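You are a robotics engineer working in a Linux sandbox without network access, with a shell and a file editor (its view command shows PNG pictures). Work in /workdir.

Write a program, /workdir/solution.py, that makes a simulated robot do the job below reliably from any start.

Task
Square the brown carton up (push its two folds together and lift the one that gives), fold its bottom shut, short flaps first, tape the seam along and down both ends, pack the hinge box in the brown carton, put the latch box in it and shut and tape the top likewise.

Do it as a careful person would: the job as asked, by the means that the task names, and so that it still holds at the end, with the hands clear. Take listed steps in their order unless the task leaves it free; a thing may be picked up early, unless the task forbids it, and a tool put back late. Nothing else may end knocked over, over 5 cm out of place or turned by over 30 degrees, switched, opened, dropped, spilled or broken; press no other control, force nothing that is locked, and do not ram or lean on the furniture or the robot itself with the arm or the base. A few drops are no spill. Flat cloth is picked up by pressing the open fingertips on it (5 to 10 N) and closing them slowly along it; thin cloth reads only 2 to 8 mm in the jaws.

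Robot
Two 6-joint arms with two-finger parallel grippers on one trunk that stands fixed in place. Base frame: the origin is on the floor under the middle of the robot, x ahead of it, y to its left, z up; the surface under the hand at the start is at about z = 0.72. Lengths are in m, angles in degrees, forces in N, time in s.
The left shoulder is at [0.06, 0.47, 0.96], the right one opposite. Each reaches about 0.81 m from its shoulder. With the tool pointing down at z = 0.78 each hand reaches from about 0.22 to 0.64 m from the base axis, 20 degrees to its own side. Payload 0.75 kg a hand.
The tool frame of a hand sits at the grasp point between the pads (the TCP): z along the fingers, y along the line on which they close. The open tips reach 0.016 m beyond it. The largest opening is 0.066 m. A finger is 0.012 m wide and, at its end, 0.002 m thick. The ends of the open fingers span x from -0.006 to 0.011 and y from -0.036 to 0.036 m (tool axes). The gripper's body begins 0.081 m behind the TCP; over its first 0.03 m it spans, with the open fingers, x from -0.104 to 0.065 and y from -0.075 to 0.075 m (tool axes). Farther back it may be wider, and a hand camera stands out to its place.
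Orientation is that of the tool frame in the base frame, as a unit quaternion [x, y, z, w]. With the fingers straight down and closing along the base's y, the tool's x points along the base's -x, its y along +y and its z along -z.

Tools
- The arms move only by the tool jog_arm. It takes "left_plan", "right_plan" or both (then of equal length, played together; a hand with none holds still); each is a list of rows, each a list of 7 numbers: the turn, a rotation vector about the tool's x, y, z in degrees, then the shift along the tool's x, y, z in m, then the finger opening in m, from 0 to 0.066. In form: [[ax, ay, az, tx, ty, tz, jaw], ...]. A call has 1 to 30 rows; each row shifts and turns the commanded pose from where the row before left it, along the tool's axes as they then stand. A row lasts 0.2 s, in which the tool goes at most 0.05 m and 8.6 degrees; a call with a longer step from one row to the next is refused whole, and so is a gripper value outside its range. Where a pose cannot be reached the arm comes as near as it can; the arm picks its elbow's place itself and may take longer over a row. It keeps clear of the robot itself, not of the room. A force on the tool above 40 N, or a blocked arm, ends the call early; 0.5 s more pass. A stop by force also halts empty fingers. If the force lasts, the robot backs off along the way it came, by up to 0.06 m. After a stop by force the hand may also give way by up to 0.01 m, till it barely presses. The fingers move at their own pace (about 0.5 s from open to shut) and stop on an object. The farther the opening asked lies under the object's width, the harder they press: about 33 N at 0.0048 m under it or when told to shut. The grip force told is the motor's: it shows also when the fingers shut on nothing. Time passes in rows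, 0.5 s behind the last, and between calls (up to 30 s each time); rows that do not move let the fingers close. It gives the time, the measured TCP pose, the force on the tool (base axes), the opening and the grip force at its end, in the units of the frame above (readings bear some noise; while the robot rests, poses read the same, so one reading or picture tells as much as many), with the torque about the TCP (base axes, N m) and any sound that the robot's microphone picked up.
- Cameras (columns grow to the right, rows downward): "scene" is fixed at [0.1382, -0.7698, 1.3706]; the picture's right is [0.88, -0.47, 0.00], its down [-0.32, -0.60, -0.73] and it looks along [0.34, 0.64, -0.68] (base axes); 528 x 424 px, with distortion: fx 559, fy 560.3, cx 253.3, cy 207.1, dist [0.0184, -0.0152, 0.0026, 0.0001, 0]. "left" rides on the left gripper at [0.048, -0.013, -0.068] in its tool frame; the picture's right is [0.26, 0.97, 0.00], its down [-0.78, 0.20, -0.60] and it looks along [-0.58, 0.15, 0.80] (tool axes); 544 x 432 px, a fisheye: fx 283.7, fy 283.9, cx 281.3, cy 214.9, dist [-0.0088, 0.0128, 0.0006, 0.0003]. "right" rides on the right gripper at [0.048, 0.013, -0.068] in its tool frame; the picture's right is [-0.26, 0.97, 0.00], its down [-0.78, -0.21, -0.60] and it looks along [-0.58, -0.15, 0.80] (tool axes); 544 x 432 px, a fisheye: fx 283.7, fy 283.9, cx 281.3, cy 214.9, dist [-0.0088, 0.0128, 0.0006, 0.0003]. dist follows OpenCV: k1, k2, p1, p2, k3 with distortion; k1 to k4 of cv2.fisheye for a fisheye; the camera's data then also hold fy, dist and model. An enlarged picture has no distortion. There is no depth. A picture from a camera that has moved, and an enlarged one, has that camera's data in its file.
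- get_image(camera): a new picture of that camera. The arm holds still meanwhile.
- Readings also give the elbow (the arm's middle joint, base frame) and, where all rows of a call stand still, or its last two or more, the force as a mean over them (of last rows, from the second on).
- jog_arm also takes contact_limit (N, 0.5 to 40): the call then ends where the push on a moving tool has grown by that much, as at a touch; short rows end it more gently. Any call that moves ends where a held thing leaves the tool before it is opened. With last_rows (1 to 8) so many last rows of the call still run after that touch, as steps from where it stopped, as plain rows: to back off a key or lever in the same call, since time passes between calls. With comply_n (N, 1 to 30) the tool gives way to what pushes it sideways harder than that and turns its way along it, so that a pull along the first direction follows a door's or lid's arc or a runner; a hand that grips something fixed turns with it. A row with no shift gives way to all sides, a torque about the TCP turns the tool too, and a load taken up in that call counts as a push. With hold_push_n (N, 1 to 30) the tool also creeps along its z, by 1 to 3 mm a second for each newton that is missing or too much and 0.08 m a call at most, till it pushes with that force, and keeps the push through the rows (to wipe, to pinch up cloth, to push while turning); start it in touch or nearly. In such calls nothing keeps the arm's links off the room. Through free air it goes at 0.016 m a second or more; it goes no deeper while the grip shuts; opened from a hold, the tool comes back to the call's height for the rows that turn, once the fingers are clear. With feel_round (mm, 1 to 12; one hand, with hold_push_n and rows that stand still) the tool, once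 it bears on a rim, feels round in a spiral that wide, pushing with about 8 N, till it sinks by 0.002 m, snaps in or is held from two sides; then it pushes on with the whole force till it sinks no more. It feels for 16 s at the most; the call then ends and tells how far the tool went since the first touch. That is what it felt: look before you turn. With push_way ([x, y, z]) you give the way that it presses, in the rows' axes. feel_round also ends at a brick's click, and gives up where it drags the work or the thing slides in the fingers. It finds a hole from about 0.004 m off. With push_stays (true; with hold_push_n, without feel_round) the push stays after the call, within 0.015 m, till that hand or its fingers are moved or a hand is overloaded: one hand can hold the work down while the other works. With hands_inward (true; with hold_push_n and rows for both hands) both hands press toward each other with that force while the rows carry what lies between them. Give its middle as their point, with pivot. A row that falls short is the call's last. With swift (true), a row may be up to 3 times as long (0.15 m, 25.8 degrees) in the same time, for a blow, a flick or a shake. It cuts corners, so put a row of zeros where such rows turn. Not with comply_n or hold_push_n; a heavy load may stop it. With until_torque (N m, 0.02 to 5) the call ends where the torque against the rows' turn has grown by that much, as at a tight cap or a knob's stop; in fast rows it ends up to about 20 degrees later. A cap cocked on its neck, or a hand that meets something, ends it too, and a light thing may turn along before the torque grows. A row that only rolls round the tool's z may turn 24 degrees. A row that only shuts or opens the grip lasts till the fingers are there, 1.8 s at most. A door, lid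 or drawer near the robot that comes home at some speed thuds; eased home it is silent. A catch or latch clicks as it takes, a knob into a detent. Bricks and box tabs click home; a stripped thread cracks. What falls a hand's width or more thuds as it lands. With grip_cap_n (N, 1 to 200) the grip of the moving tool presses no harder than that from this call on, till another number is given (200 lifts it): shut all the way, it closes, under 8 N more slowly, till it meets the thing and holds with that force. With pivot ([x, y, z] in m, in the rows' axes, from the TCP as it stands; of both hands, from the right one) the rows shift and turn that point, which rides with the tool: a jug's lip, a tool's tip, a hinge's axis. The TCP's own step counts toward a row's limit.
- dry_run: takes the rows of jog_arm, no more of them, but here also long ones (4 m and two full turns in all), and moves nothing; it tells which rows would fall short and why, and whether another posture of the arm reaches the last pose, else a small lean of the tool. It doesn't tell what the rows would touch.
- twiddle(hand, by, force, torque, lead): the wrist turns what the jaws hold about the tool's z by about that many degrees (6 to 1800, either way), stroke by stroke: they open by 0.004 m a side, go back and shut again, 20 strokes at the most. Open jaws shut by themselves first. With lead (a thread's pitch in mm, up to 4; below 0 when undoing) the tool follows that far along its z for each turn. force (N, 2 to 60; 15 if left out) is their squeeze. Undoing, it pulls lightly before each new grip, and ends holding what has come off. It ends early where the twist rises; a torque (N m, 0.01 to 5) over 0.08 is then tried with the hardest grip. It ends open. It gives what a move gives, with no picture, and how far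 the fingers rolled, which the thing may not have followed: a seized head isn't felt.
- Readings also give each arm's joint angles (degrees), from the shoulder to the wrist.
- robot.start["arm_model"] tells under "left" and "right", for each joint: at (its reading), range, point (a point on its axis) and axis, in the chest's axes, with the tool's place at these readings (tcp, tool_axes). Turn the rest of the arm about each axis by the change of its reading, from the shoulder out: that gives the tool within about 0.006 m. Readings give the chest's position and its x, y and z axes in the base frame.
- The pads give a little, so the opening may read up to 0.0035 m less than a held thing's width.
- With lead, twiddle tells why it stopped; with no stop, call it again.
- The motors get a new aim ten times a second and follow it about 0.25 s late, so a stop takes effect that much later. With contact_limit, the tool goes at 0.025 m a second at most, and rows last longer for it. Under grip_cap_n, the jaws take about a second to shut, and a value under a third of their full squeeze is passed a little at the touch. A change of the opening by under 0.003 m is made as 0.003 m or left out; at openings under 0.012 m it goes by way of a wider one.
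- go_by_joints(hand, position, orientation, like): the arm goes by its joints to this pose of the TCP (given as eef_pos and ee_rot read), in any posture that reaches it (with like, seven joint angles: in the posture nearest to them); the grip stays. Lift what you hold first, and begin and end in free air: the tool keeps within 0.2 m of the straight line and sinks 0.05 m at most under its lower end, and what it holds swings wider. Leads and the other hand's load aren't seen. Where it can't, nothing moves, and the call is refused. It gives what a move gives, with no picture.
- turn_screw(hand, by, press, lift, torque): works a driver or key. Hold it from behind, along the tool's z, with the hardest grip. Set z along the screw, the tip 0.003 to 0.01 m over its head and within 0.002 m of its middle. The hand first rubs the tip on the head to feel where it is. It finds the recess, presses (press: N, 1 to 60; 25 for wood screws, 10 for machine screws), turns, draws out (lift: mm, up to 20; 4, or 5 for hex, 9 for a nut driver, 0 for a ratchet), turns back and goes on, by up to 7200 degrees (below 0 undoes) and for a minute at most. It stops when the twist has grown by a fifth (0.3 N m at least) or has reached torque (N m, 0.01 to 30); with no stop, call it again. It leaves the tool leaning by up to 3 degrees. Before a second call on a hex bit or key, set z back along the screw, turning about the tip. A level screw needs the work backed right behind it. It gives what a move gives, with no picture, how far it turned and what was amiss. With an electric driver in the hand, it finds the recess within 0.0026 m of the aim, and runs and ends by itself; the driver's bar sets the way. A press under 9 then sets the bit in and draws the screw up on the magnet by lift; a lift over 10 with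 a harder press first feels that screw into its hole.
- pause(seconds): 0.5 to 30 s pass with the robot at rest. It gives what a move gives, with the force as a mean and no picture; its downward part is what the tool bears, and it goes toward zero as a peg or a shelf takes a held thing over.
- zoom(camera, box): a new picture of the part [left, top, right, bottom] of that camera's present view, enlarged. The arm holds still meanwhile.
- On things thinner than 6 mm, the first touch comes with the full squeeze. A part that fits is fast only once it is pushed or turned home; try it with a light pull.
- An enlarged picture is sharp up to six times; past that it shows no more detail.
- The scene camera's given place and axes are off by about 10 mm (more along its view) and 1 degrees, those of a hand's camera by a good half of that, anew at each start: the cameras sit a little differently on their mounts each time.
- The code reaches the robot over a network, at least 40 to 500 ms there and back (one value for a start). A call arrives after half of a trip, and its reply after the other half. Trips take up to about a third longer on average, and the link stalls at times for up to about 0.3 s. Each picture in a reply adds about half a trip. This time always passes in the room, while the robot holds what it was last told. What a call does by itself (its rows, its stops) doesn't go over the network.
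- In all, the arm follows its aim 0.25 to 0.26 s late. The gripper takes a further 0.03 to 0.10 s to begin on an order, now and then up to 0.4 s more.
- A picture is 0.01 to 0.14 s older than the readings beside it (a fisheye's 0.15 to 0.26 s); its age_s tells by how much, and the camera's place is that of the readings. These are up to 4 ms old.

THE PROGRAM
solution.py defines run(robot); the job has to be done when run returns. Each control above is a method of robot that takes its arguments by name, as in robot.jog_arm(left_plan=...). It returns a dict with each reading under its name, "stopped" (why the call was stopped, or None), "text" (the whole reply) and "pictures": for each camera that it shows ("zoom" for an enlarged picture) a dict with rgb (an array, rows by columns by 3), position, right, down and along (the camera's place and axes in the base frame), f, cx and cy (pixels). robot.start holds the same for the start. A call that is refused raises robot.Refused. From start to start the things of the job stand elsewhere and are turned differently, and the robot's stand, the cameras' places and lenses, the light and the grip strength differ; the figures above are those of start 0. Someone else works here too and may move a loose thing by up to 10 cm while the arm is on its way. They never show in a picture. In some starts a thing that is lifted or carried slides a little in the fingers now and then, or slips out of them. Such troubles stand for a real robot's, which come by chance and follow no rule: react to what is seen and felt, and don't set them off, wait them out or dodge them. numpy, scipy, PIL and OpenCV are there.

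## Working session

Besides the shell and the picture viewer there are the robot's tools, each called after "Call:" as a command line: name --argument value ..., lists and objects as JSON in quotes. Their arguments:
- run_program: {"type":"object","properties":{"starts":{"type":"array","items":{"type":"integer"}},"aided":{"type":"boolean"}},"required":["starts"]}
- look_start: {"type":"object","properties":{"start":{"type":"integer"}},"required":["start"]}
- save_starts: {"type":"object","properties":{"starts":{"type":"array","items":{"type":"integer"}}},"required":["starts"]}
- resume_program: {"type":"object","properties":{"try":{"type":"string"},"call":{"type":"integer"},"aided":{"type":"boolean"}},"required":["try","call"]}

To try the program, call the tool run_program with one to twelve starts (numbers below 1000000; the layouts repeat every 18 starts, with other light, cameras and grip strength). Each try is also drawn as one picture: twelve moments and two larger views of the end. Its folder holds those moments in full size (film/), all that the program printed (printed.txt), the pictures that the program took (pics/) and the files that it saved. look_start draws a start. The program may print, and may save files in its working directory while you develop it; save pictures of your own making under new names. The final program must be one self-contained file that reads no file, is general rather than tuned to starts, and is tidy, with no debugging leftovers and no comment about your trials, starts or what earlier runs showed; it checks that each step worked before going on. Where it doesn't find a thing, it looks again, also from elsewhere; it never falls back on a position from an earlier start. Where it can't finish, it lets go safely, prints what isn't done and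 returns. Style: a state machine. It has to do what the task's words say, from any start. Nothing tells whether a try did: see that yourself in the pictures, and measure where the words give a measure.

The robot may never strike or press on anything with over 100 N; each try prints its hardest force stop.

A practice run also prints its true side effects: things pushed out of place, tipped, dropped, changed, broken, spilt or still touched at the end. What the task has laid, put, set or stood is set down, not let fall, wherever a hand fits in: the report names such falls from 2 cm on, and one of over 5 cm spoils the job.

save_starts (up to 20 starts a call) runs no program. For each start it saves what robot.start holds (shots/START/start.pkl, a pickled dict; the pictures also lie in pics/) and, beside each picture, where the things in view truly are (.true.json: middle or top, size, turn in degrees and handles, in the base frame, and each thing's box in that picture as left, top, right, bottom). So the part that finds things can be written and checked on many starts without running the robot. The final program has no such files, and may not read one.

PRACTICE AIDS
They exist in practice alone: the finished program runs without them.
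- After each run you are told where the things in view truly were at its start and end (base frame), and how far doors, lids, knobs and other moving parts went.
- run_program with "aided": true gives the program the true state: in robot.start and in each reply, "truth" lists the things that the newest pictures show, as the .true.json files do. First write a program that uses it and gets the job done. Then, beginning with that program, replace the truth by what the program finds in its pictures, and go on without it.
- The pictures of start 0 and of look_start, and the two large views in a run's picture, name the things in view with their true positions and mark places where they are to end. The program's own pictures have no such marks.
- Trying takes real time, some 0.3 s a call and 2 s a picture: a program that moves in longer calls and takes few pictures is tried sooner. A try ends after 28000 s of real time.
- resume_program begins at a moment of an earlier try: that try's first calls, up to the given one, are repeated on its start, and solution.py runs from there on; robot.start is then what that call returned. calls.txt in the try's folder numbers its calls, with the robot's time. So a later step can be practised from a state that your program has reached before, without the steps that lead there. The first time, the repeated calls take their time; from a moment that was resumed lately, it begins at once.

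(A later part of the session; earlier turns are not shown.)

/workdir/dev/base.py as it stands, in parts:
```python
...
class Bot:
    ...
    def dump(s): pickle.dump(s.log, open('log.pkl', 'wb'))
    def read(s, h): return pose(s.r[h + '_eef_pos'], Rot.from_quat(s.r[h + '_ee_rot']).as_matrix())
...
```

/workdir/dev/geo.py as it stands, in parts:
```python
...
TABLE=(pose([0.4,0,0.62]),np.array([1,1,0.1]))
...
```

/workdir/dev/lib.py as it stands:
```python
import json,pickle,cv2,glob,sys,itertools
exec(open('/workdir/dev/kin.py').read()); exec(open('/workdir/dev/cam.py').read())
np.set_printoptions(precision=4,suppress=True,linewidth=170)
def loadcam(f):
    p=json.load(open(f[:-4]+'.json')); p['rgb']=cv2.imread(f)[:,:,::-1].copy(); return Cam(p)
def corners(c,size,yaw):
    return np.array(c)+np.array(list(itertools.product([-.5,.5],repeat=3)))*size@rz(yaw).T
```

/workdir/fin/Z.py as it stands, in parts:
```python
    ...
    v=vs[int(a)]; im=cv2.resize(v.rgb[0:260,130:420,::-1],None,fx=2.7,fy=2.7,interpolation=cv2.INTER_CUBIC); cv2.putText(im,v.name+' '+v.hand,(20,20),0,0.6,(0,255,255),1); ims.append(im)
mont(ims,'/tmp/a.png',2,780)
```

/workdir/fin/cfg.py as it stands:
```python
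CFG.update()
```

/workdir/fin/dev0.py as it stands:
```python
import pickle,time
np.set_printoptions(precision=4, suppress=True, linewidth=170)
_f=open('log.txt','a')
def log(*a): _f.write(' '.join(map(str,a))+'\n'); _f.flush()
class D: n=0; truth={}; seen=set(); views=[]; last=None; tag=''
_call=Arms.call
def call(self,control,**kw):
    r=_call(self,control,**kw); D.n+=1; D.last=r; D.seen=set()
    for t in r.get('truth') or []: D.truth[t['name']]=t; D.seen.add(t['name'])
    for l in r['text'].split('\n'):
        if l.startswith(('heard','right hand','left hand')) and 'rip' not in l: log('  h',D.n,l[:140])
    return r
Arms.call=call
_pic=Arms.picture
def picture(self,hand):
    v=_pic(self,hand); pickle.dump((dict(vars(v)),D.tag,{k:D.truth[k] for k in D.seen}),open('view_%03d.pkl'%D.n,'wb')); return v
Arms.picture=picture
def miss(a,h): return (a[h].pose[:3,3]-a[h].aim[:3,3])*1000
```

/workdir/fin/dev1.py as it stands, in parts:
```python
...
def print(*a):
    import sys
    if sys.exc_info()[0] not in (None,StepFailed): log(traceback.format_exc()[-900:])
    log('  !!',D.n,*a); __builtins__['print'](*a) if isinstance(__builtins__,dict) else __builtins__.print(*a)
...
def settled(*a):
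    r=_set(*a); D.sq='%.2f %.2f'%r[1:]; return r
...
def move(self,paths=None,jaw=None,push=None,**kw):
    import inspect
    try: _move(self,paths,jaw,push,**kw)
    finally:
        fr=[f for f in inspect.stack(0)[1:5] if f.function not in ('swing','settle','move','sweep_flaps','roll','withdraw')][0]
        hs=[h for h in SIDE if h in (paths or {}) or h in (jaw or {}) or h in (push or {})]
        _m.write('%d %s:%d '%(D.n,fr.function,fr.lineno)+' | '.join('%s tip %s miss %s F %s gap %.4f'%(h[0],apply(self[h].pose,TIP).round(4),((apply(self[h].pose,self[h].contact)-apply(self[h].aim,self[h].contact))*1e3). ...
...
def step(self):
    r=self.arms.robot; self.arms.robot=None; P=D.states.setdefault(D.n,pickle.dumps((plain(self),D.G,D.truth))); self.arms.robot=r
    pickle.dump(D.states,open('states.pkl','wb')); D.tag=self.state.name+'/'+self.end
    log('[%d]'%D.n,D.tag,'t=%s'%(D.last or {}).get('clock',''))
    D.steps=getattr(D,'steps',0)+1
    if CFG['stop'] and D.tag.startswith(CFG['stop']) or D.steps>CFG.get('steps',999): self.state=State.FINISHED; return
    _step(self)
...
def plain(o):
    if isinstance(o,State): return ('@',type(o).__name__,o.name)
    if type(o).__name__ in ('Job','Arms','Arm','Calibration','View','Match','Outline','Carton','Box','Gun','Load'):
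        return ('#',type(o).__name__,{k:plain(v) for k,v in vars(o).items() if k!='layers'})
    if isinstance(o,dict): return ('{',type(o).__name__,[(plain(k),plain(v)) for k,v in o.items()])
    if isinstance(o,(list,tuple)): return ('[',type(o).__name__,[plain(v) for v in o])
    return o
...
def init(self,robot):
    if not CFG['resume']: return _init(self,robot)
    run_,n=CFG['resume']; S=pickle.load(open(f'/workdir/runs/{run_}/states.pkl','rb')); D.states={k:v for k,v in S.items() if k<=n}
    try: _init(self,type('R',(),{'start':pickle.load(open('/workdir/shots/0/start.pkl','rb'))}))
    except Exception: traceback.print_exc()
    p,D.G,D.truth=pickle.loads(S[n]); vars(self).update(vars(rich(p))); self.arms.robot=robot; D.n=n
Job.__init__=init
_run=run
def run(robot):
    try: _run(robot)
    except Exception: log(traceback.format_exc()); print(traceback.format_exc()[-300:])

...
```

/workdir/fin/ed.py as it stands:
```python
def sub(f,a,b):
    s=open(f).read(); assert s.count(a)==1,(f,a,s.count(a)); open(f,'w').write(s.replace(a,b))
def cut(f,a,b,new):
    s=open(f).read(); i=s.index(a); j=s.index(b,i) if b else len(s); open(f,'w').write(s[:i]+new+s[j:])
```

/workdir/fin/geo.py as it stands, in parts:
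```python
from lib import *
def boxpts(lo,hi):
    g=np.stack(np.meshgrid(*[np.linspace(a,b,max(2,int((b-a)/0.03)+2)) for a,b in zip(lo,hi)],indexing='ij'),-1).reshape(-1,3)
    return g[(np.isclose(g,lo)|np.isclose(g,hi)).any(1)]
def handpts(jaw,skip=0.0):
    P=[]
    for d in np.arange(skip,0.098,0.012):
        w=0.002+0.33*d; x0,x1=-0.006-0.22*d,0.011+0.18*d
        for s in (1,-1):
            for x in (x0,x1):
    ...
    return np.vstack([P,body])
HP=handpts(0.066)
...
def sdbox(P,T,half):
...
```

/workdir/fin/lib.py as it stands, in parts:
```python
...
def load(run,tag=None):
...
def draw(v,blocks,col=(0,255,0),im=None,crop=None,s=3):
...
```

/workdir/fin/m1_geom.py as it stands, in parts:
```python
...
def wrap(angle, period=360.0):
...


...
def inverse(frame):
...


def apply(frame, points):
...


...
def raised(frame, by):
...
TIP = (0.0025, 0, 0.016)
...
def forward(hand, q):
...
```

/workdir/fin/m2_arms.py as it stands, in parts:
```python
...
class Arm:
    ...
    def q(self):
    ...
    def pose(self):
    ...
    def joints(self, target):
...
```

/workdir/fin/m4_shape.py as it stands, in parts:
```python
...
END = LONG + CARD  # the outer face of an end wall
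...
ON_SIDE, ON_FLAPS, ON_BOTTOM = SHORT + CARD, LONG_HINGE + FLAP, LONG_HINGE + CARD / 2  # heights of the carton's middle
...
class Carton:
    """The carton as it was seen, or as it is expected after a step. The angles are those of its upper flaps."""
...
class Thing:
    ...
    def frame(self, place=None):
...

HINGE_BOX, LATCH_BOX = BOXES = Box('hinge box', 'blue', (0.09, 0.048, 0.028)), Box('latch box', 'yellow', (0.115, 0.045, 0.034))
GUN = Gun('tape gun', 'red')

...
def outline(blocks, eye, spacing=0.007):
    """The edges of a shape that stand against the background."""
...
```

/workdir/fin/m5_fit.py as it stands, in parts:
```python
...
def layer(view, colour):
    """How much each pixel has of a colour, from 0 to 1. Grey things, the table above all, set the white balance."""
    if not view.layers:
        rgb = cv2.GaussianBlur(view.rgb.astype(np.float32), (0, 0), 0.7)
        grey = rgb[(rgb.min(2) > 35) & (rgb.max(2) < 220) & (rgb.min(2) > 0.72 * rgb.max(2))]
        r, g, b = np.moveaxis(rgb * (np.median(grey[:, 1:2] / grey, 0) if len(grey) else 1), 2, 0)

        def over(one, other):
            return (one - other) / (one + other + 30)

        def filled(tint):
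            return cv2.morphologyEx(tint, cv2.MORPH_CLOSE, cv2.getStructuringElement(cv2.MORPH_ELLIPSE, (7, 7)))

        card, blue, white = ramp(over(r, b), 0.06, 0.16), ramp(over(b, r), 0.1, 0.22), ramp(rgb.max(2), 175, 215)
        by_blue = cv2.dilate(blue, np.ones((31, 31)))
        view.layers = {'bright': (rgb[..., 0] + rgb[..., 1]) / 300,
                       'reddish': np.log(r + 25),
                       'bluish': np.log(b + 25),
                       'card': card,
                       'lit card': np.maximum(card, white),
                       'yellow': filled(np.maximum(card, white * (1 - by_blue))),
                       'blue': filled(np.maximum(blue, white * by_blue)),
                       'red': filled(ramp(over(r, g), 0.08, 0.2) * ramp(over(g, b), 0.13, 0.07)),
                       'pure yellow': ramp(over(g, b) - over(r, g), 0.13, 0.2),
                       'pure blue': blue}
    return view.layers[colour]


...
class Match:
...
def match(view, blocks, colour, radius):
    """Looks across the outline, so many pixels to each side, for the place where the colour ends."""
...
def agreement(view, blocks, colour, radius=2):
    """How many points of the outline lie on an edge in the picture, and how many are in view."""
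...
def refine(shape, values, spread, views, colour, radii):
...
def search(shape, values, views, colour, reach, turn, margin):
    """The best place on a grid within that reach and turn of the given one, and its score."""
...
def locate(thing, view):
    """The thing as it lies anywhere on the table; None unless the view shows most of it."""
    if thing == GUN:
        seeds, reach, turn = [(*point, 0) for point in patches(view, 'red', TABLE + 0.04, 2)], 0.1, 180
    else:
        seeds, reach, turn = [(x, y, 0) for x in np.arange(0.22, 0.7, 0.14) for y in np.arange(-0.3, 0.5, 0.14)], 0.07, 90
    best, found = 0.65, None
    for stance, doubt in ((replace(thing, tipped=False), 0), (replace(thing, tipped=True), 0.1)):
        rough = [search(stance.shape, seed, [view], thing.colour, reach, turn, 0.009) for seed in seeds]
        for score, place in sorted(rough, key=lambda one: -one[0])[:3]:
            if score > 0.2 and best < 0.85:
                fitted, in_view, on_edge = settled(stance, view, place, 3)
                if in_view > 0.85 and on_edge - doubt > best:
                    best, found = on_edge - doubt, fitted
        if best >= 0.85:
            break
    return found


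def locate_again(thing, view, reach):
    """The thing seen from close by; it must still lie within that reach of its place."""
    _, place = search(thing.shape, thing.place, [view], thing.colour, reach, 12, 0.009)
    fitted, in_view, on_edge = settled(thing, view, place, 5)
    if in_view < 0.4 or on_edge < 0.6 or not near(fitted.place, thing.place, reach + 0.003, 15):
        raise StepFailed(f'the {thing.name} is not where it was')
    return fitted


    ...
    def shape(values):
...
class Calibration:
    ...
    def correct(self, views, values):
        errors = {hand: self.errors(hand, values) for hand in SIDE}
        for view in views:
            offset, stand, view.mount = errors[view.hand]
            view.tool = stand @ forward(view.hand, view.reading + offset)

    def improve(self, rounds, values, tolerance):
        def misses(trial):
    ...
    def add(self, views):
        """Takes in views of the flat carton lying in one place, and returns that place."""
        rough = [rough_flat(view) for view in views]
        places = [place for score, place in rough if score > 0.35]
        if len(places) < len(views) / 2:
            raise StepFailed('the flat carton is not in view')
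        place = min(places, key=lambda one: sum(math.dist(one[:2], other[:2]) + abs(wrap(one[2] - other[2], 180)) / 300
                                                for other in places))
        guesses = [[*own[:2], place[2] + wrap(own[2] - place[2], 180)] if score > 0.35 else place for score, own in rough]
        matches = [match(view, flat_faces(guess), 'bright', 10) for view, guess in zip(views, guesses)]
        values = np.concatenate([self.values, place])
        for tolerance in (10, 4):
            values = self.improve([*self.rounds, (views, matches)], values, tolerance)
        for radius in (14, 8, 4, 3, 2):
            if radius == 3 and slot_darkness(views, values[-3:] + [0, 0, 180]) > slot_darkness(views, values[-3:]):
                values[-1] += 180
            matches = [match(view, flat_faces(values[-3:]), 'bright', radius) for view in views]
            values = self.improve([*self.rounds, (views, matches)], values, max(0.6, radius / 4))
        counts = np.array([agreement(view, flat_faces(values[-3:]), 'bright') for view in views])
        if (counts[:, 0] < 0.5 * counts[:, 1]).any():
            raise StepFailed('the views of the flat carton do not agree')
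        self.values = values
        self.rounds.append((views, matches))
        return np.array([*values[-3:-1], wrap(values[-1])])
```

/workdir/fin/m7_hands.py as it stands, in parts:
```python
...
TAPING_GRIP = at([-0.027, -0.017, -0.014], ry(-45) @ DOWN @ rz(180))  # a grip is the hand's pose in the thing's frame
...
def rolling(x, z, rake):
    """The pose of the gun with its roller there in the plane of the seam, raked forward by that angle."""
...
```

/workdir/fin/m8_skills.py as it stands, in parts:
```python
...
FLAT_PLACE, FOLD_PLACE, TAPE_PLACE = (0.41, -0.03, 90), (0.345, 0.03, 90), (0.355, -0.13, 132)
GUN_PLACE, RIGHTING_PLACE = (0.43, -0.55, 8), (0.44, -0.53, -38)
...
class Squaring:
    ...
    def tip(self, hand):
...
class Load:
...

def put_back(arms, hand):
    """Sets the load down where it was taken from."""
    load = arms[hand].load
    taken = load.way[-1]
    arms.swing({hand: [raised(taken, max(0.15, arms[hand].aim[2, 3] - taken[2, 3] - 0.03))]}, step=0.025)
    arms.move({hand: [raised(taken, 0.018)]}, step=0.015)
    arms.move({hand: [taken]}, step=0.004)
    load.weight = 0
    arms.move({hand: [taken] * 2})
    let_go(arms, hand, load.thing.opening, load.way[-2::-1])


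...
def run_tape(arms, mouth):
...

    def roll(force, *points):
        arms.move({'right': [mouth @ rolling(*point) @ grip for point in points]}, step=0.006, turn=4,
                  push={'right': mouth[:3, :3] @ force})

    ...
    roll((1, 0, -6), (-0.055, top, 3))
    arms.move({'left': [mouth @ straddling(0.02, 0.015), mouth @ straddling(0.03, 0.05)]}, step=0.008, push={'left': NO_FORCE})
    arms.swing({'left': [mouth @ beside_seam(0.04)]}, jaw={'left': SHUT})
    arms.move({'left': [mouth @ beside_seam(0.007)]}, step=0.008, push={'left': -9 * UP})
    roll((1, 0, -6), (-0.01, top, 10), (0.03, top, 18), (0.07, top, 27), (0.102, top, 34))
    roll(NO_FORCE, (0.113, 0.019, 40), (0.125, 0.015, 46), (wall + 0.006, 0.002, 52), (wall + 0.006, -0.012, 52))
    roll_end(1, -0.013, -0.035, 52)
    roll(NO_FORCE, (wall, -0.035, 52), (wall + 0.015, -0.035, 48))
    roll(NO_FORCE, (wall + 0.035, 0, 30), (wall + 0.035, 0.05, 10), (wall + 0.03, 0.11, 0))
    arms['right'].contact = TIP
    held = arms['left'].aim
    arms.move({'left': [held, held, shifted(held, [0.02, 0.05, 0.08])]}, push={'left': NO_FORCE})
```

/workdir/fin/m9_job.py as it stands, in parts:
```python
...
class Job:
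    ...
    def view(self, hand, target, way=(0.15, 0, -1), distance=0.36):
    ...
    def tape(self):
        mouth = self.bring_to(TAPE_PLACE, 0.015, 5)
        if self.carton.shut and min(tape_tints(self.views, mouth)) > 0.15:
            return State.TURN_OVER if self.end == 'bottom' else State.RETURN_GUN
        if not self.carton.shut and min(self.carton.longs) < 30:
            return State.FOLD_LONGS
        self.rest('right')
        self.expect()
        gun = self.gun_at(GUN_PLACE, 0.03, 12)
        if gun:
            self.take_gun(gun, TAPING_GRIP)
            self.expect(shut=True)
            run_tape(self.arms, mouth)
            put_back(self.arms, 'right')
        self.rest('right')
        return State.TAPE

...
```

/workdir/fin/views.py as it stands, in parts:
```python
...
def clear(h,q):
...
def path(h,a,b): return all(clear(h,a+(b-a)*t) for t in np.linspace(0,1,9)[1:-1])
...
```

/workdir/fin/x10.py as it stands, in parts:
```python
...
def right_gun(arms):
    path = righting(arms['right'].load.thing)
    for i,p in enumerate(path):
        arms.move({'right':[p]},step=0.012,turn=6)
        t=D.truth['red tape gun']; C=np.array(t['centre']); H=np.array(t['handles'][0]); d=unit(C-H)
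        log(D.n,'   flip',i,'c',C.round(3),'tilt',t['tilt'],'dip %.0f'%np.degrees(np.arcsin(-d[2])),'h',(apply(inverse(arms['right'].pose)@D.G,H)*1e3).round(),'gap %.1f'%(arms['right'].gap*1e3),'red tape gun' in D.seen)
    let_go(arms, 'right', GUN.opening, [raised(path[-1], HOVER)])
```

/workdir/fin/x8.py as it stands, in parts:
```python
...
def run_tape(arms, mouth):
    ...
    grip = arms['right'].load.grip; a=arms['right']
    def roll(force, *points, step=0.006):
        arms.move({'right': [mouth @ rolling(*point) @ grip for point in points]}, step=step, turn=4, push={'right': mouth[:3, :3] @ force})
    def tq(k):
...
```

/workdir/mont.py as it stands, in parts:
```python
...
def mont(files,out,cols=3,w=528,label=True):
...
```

```bash
cd /workdir/fin; python3 - <<'EOF'
from ed import *
sub('dev1.py',"""r=self.arms.robot; self.arms.robot=None; P=D.states.setdefault(D.n,pickle.dumps((plain(self),D.G,D.truth))); self.arms.robot=r
    pickle.dump(D.states,open('states.pkl','wb')); D.tag""","""r=self.arms.robot; self.arms.robot=None; c=self.calibration; R=c.rounds
    if len(R)>1: c.rounds=[0,0]
    if not os.path.exists('state_%d.pkl'%D.n): pickle.dump((plain(self),D.G,D.truth),open('state_%d.pkl'%D.n,'wb'))
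    self.arms.robot=r; c.rounds=R; D.tag""")
sub('dev1.py',"""S=pickle.load(open(f'/workdir/runs/{run_}/states.pkl','rb')); D.states={k:v for k,v in S.items() if k<=n}""","""f=f'/workdir/runs/{run_}/state_{n}.pkl'; S=pickle.load(open(f,'rb')) if os.path.exists(f) else pickle.loads(pickle.load(open(f'/workdir/runs/{run_}/states.pkl','rb'))[n])""")
sub('dev1.py',"p,D.G,D.truth=pickle.loads(S[n]);","p,D.G,D.truth=S;")
sub('dev1.py',"    try: _run(robot)\n","    import resource\n    try: _run(robot); log('peak MB',resource.getrusage(0).ru_maxrss//1024,'cpu',time.process_time())\n")
EOF
find ../runs -name states.pkl | grep -v -E "088_start12|086_start8" | xargs rm; du -sh ../runs; cat > t.py <<'EOF'
from lib import *
ims=[]
for v in load('088_start12'):
    if int(v.name) in (341,344,416):
        b=replace(LATCH_BOX,place=(0.3,0.33,0)); f,iv,oe=settled(b,v,b.place,5); print(v.name,f.place,iv,oe)
        ims.append(draw(v,f.shape(),s=2)); ims.append(cv2.resize(np.dstack([(layer(v,'yellow')*255).astype(np.uint8)]*3),None,fx=2,fy=2))
mont(ims[::2]+ims[1::2],'/tmp/a.png',3,520)
EOF
OMP_NUM_THREADS=1 python3 t.py; sed -n '/^def match/,/^def locate(/p' m5*.py
```

```text
4.9G	../runs
341 (np.float64(0.3002407703774206), np.float64(0.33006380464346197), np.float64(0.06357124202124918)) 0.8076923076923077 0.9761904761904762
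344 (np.float64(0.2785279250259485), np.float64(0.3306622729675283), np.float64(0.5989014137415791)) 1.0 0.46153846153846156
416 (np.float64(0.3003045845511239), np.float64(0.3306453049849869), np.float64(0.3101484612289153)) 0.7115384615384616 0.7297297297297297
def match(view, blocks, colour, radius):
    """Looks across the outline, so many pixels to each side, for the place where the colour ends."""
    edges = outline(blocks, view.pose[:3, 3])
    edges = edges[view.shows(edges.points(blocks))]
    points = edges.points(blocks)
    pixels = view.pixels(points)
    normals = unit(view.pixels(points + edges.outward * 1e-3) - pixels)
    steps = np.arange(-radius - 2, radius + 2.1, 0.5)
    profile = lookup(layer(view, colour), pixels[:, None] + normals[:, None] * steps[:, None])
    drop, steps = profile[:, :-6] - profile[:, 6:], steps[3:-3]
    best = 1 + np.argmax((drop * (1 - 0.3 * np.abs(steps) / radius))[:, 1:-1], 1)
    before, peak, after = (drop[np.arange(len(best)), best + i] for i in (-1, 0, 1))
    along = steps[best] + 0.25 * np.clip((before - after) / np.minimum(before - 2 * peak + after, -1e-6), -1, 1)
    found = peak > 0.3
    return Match(edges[found], (pixels + normals * along[:, None])[found], normals[found], len(found))


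def solve(misses, values, expected, spread, tolerance):
    """One robust least-squares step; the values are drawn toward the expected ones as their spread allows."""
    now, step = misses(values), np.zeros(len(values))
    slope = np.column_stack([(misses(values + 1e-3 * nudge) - now) / 1e-3 for nudge in np.diag(spread)])
    for scale in tolerance * np.array([4, 2, 1, 1, 1]):
        weighted = slope.T / (1 + ((now + slope @ step) / scale) ** 2)
        step = -np.linalg.solve(weighted @ slope + np.eye(len(values)), weighted @ now + (values - expected) / spread)
    return values + step * spread


def agreement(view, blocks, colour, radius=2):
    """How many points of the outline lie on an edge in the picture, and how many are in view."""
    found = match(view, blocks, colour, radius)
    return np.array([(np.abs(found.misses(view, blocks)) < radius).sum(), found.sought])


def refine(shape, values, spread, views, colour, radii):
    values = expected = np.array(values, float)
    for radius in radii:
        matches = [match(view, shape(values), colour, radius) for view in views]

        def misses(trial):
            blocks = shape(trial)
            return np.concatenate([found.misses(view, blocks) for view, found in zip(views, matches)])

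        values = solve(misses, values, expected, np.array(spread), max(0.7, radius / 4))
    return values


def contrast(view, blocks, colour, margin, shifts=np.zeros((1, 3))):
    """For each shift of a shape: by how much more the colour shows just inside its outline than just outside."""
    edges = outline(blocks, view.pose[:3, 3])
    edges = edges[::max(1, len(edges.block) // 60)]
    points = edges.points(blocks) + shifts[:, None]
    inner, outer = (lookup(layer(view, colour), view.pixels(points + edges.outward * side), 0) for side in (-margin, margin))
    return (inner - outer).mean(1)


def search(shape, values, views, colour, reach, turn, margin):
    """The best place on a grid within that reach and turn of the given one, and its score."""
    radius = max(np.linalg.norm(frame[:2, 3] - values[:2]) + max(half) for frame, half in shape(values))
    steps = np.linspace(-reach, reach, 2 * math.ceil(reach / margin / 1.3) + 1)
    shifts = np.array([(x, y, 0) for x in steps for y in steps])
    best = (-1, values)
    for by in np.linspace(-turn, turn, 2 * math.ceil(math.radians(turn) * radius / margin / 1.3) + 1):
        trial = np.array(values, float)
        trial[2] += by
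        scores = np.mean([contrast(view, shape(trial), colour, margin, shifts) for view in views], 0)
        trial[:2] += shifts[scores.argmax(), :2]
        if scores.max() > best[0]:
            best = (scores.max(), trial)
    return best


def patches(view, colour, z, count=3):
    """Where the largest patches of a colour would lie at that height, if that is on the table."""
    _, _, sizes, middles = cv2.connectedComponentsWithStats((layer(view, colour) > 0.5).astype(np.uint8))
    points = [view.on_level(middles[1 + i], z) for i in np.argsort(-sizes[1:, 4]) if sizes[1 + i, 4] > 40]
    return [point[:2] for point in points if 0.1 < point[0] < 0.72 and abs(point[1]) < 0.85][:count]


def settled(thing, view, place, radius):
    """The thing fitted near a place; the share of its outline that is in view, and the share of that on an edge."""
    _, place = search(thing.shape, place, [view], thing.colour, 0.01, 10, 0.004)
    thing = replace(thing, place=tuple(refine(thing.shape, place, [0.02, 0.02, 10], [view], thing.colour, (8, 5, 3))))
    on_edge, in_view = agreement(view, thing.shape(), thing.colour, radius)
    return thing, in_view / len(outline(thing.shape(), view.pose[:3, 3]).block), on_edge / max(in_view, 1)


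def locate(thing, view):
```

View /tmp/a.png

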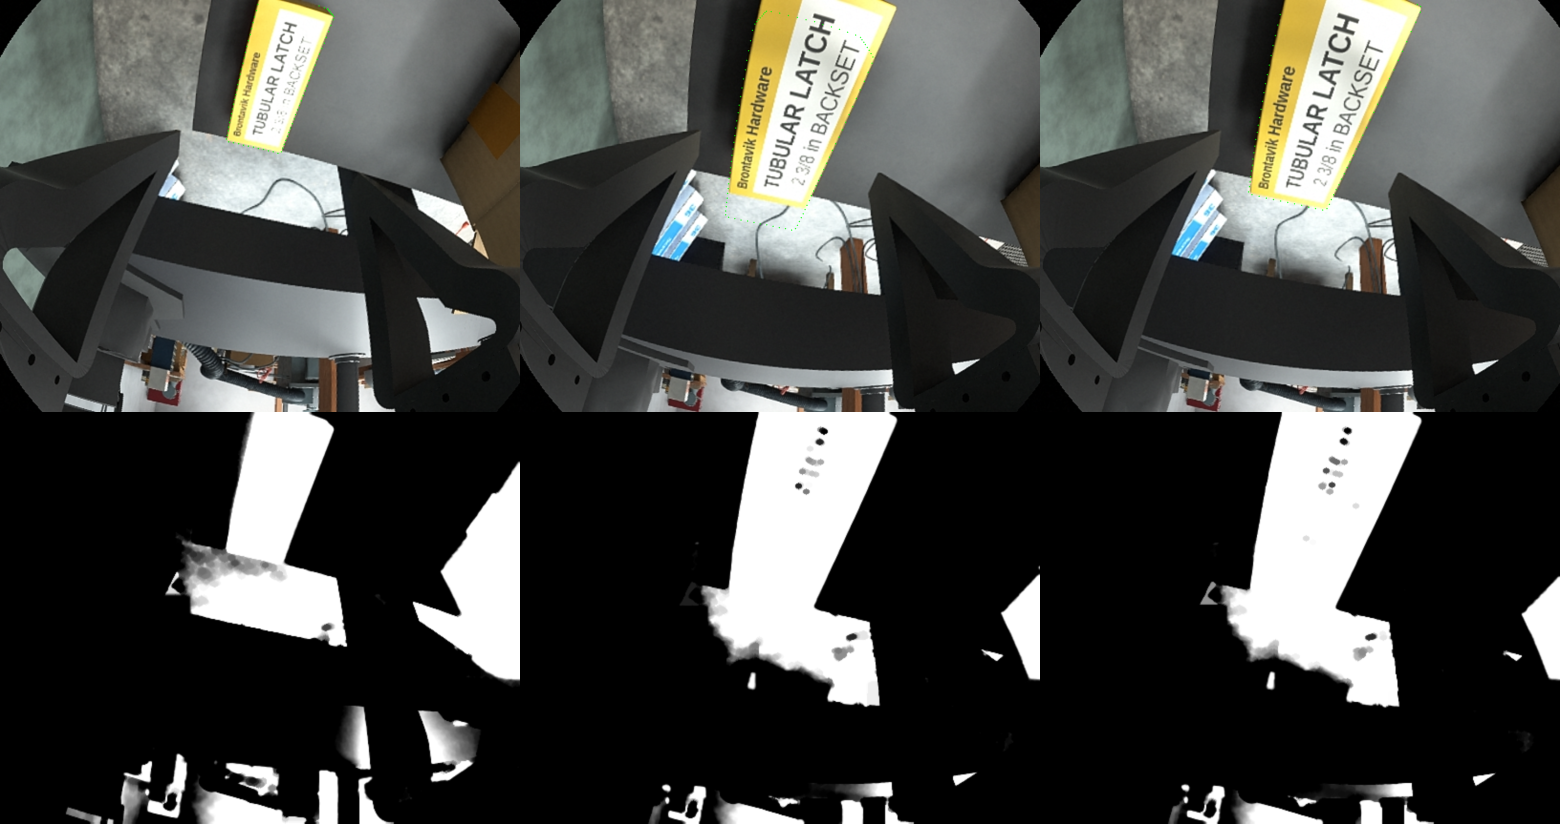

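```bash
cd /workdir/fin; cat m3*.py | sed -n '1,30p'; python3 - <<'EOF'
from ed import *
cut('m5_fit.py',"def settled(","def locate(",'''def settled(thing, view, place, radius):
    """The thing fitted near a place; the share of its outline that is in view, and the share of that on an edge."""
    thing = replace(thing, place=tuple(refine(thing.shape, place, [0.02, 0.02, 10], [view], thing.colour, (8, 5, 3))))
    on_edge, in_view = agreement(view, thing.shape(), thing.colour, radius)
    return thing, in_view / len(outline(thing.shape(), view.pose[:3, 3]).block), on_edge / max(in_view, 1)


def narrowed(thing, view, place):
    return search(thing.shape, place, [view], thing.colour, 0.01, 10, 0.004)[1]


''')
sub('m5_fit.py',"settled(stance, view, place, 3)","settled(stance, view, narrowed(stance, view, place), 3)")
sub('m5_fit.py',"""    fitted, in_view, on_edge = settled(thing, view, place, 5)
""","""    fits = [settled(thing, view, start, 5) for start in (thing.place, narrowed(thing, view, place))]
    fitted, in_view, on_edge = max(fits, key=lambda fit: fit[2] * math.sqrt(fit[1]))
""")
sub('m5_fit.py',"""        self.values = values
        self.rounds.append((views, matches))
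""","""        for view in views:
            view.forget_picture()
        self.values = values
        self.rounds.append((views, matches))
""")
EOF
grep -n "rgb\|layers" m3*.py m9*.py
```

```text
# ---------------------------------------------------------------- pictures

def told_pose(picture):
    u, _, v = np.linalg.svd(np.column_stack([picture['right'], picture['down'], picture['along']]))
    return pose(picture['position'], u @ v)


def pierced(origin, rays, solids):
    """How far along each ray it enters the nearest solid (infinity if none). A solid is six planes: n.p <= d."""
    rate = np.einsum('rk,spk->rsp', rays, solids[..., :3]) + 1e-12
    crossing = (solids[..., 3] - solids[..., :3] @ origin) / rate
    enter = np.where(rate < 0, crossing, 0).max(-1)
    leave = np.where(rate > 0, crossing, np.inf).min(-1)
    return np.where(enter < leave, enter, np.inf).min(-1)


def fingers(gap, margin=0.004):
    """The two fingers as solids in the tool frame."""
    return np.array([[[0, 0, 1, 0.016 + margin], [0, 0, -1, 0.09], [1, 0, 0.2, 0.014 + margin],
                      [-1, 0, 0.24, 0.01 + margin], [0, -s, 0, -gap / 2 + margin], [0, s, 0.5, gap / 2 + 0.011 + margin]]
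                     for s in (1, -1)])


class View:
    """A picture of a hand's fisheye camera, with the joint readings at which it was taken."""

    def __init__(self, hand, picture, reading, tool, mount, gap):
        self.hand, self.reading, self.tool, self.mount, self.gap = hand, reading, tool, mount, gap
        self.rgb = np.asarray(picture['rgb'])
        self.focal = np.array([picture['f'], picture['fy']])
m3_view.py:29:        self.rgb = np.asarray(picture['rgb'])
m3_view.py:33:        self.layers = {}
m3_view.py:59:        inside = ((pixels > 4) & (pixels < np.array(self.rgb.shape[1::-1]) - 5)).all(-1)
```

```bash
cd /workdir/fin; sed -i 's/view.forget_picture()/view.layers.clear()/' m5_fit.py; cat > reg_again.py <<'EOF'
from lib import *
import re,os
rng=np.random.default_rng(0); N={'hinge box':HINGE_BOX,'latch box':LATCH_BOX,'red tape gun':GUN}; worst=[]
for run in sys.argv[1:]:
    L=open(f'/workdir/runs/{run}/log.txt').read().split('\n'); vs={int(v.name):v for v in load(run)}; thing=None; k=0
    for l in L:
        m=re.match(r'(\d+)\s+locate (\w+ \w+) \[\s*([-\d.]+)\s+([-\d.]+)\s+([-\d.]+)',l)
        if m: last=globals().setdefault('P',{}); last[m[2]]=tuple(map(float,m.groups()[2:])); k=0
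        m=re.match(r'(\d+)\s+again',l)
        if m:
            v=vs[int(m[1])]; tip=apply(v.tool,TIP); n=min(P,key=lambda n:math.dist(P[n][:2],tip[:2])); th=replace(N.get(n,GUN),place=P[n],tipped=n=='tape gun' and v.truth['red tape gun']['tilt']>90)
            reach=0.02 if k==0 else 0.008; k+=1
            try:
                f=locate_again(th,v,reach); d=np.array(f.place)-th.place; q=settled(f,v,f.place,5)[1:]; worst.append((round(q[1],2),round(q[0],2),run,m[1],n,(d*[1e3,1e3,1]).round(1)))
                if abs(d[:2]).max()>0.005 or abs(d[2])>3: print('moved',*worst[-1])
            except StepFailed: print('FAILED',run,m[1],n,l[-60:])
            v.layers.clear()
print(len(worst)); [print(*w) for w in sorted(worst,key=lambda w:w[0])[:5]]
EOF
export OMP_NUM_THREADS=1; python3 reg_again.py 088_start{12,13,14,15,16,17,27} > /tmp/r1 & python3 reg_again.py 086_start{6,7,8,10,11} 077_start{2,3,5} 087_start8 > /tmp/r2; wait; cat /tmp/r1 /tmp/r2
```

```text
FAILED 088_start12 362 latch box 0.3    0.33  -0.024] true [0.302 0.332 0.653] z 0.737 tilt 0
FAILED 088_start12 380 latch box 0.3    0.33  -0.025] true [0.302 0.332 0.653] z 0.737 tilt 0
FAILED 088_start12 398 latch box  [ 0.3   0.33 -0.02] true [0.302 0.332 0.653] z 0.737 tilt 0
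FAILED 088_start13 33 hinge box 0.114 -67.715] true [  0.3     0.213 -63.022] z 0.734 tilt 0
FAILED 088_start14 297 hinge box 0.299  0.331 -0.124] true [0.35  0.374 0.03 ] z 0.734 tilt 0
95
0.73 0.71 088_start12 344 latch box [ 0.7 -1.2 -0. ]
0.73 0.71 088_start12 416 latch box [ 0.3 -1.4 -0.7]
0.84 0.84 088_start15 309 hinge box [-1.2 -0.6  0.2]
0.93 0.81 088_start12 395 latch box [ 0.5 -1.6 -0.3]
0.95 0.81 088_start12 341 latch box [ 0.2 -1.9 -0.2]Traceback (most recent call last):
  File "/workdir/fin/reg_again.py", line 5, in <module>
    L=open(f'/workdir/runs/{run}/log.txt').read().split('\n'); vs={int(v.name):v for v in load(run)}; thing=None; k=0
      ~~~~^^^^^^^^^^^^^^^^^^^^^^^^^^^^^^^^
FileNotFoundError: [Errno 2] No such file or directory: '/workdir/runs/077_start2/log.txt'
```

```bash
cd /workdir/fin; cat > reg_loc.py <<'EOF'
from lib import *
import re
N={'hinge box':HINGE_BOX,'latch box':LATCH_BOX,'tape gun':GUN}; n=0
for run in sys.argv[1:]:
    L=open(f'/workdir/runs/{run}/log.txt').read().split('\n'); vs={int(v.name):v for v in load(run)}
    for l in L:
        m=re.match(r'(\d+)\s+locate (\w+ box) (None|\[\s*([-\d.]+)\s+([-\d.]+)\s+([-\d.]+))',l)
        if m:
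            v=vs[int(m[1])]; f=locate(N[m[2]],v); v.layers.clear(); n+=1; t=v.truth.get(m[2])
            if (f is None)!=(m[3]=='None') or f and (f.tipped or math.dist(f.place[:2],(float(m[4]),float(m[5])))>0.002 or abs(wrap(f.place[2]-float(m[6]),180))>1.5): print(run,m[1],m[2],m[3],'->',f and (np.round(f.place,3),f.tipped),t and (t['centre'],t['yaw']))
print(n)
EOF
python3 - <<'EOF'
from ed import *
sub('m5_fit.py',"filled(np.maximum(card, white * (1 - by_blue)))","filled(np.maximum(card, 0.6 * white * (1 - by_blue)))")
sub('m5_fit.py',"filled(np.maximum(blue, white * by_blue))","filled(np.maximum(blue, 0.6 * white * by_blue))")
EOF
ls -d ../runs/07[5-9]* | tr '\n' ' '; export OMP_NUM_THREADS=1; A="088_start12 088_start13 088_start14 088_start15 088_start16 088_start17 088_start27"; B="086_start6 086_start7 086_start8 086_start9 086_start10 086_start11 077_start4 077_start6 087_start8"; (python3 reg_again.py $A; python3 reg_loc.py $A) > /tmp/r1 2>&1 & (python3 reg_again.py $B; python3 reg_loc.py $B) > /tmp/r2 2>&1; wait; cat /tmp/r1 /tmp/r2
```

```text
../runs/075_start4 ../runs/076_start2 ../runs/076_start5 ../runs/077_start3 ../runs/077_start4 ../runs/077_start6 ../runs/078_start6 ../runs/079_start6 FAILED 088_start13 33 hinge box 0.114 -67.715] true [  0.3     0.213 -63.022] z 0.734 tilt 0
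FAILED 088_start14 297 hinge box 0.299  0.331 -0.124] true [0.35  0.374 0.03 ] z 0.734 tilt 0
98
0.98 0.81 088_start12 341 latch box [ 0.5 -1.8 -0.1]
0.98 0.81 088_start12 359 latch box [ 0.5 -1.5 -0.3]
0.98 0.81 088_start12 377 latch box [ 0.3 -1.8 -0.3]
0.98 0.81 088_start12 395 latch box [ 0.7 -1.7 -0.1]
0.98 0.81 088_start12 413 latch box [ 0.5 -1.5 -0.7]
088_start12 30 latch box [  0.194  -0.146 -90.214 -> None ([0.337, -0.033, 0.737], -12.0)
66
moved 0.83 1.0 087_start8 391 tape gun [ 3.9  5.6 -1.5]
moved 0.84 1.0 087_start8 427 tape gun [-5.7  3.4 -2.4]
142
0.77 1.0 086_start11 32 hinge box [ 0.4 -2.8  0.4]
0.78 1.0 087_start8 408 tape gun [ 4.7 -3.5 -2.3]
0.83 1.0 087_start8 391 tape gun [ 3.9  5.6 -1.5]
0.84 1.0 087_start8 427 tape gun [-5.7  3.4 -2.4]
0.9 1.0 086_start8 54 latch box [ 1.  -0.4  0.3]
163
```

```bash
cd /workdir/fin; cat > t.py <<'EOF'
from lib import *
exec(open('geo.py').read().replace('from lib import *',''))
pts=np.array([(x,y,z) for z in (-0.029,0.029) for x,y in [(-0.15,-0.017),(0.154,-0.05),(0.14,-0.063),(0.14,-0.03),(0.09,0.009),(0.0355,0.063),(0.0355,-0.05),(0.075,0.048),(-0.02,0.01)]])
for H in (ON_FLAPS,ON_BOTTOM):
  c=Carton(TAPE_PLACE,H,shut=True,shorts=(90,90),longs=(90,90)); m=c.mouth; W=END+0.012
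  a=joints('right',m@rolling(W+0.03,0.11,0)@TAPING_GRIP); T=GUN.frame(GUN_PLACE)@TAPING_GRIP
  print('exit tip z',forward('right',a)[2,3].round(3),'taken',T[2,3].round(3))
  for h in (0.12,0.15,0.2,0.3):
    b=joints('right',raised(T,h)); o=[]
    for s in np.linspace(0,1,21):
        G=forward('right',a+(b-a)*s)@inverse(TAPING_GRIP); P=apply(G,pts); o.append((min(sdbox(P,*k) for k in c.shape(c.values)),P[:,2].min()-TABLE))
    print(H,h,np.min(o,0).round(3))
EOF
python3 t.py
```

```text
exit tip z 1.175 taken 0.745
0.1215 0.12 [-0.002  0.12 ]
0.1215 0.15 [0.001 0.15 ]
0.1215 0.2 [0.029 0.196]
0.1215 0.3 [0.077 0.245]
exit tip z 1.101 taken 0.745
0.04725 0.12 [0.023 0.117]
0.04725 0.15 [0.036 0.13 ]
0.04725 0.2 [0.058 0.152]
0.04725 0.3 [0.088 0.182]
```

```bash
cd /workdir/fin; python3 - <<'EOF'
from ed import *
sub('m8_skills.py','''def put_back(arms, hand):
    """Sets the load down where it was taken from."""''','''def put_back(arms, hand, sinking=0.03):
    """Sets the load down where it was taken from. On the way across it may sink by that much."""''')
sub('m8_skills.py',"taken[2, 3] - 0.03))]}","taken[2, 3] - sinking))]}")
sub('m9_job.py',"            put_back(self.arms, 'right')\n","            put_back(self.arms, 'right', 0.19)\n")
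sub('m8_skills.py',"""    def roll(force, *points):
        arms.move({'right': [mouth @ rolling(*point) @ grip for point in points]}, step=0.006, turn=4,""","""    def roll(force, *points, step=0.006):
        arms.move({'right': [mouth @ rolling(*point) @ grip for point in points]}, step=step, turn=4,""")
sub('m8_skills.py',"(wall + 0.03, 0.11, 0))","(wall + 0.03, 0.11, 0), step=0.011)")
EOF
./mk.sh dev0.py dev1.py x9.py; python3 -c "import ast;ast.parse(open('../solution.py').read())"
```

```text
(no output)
```

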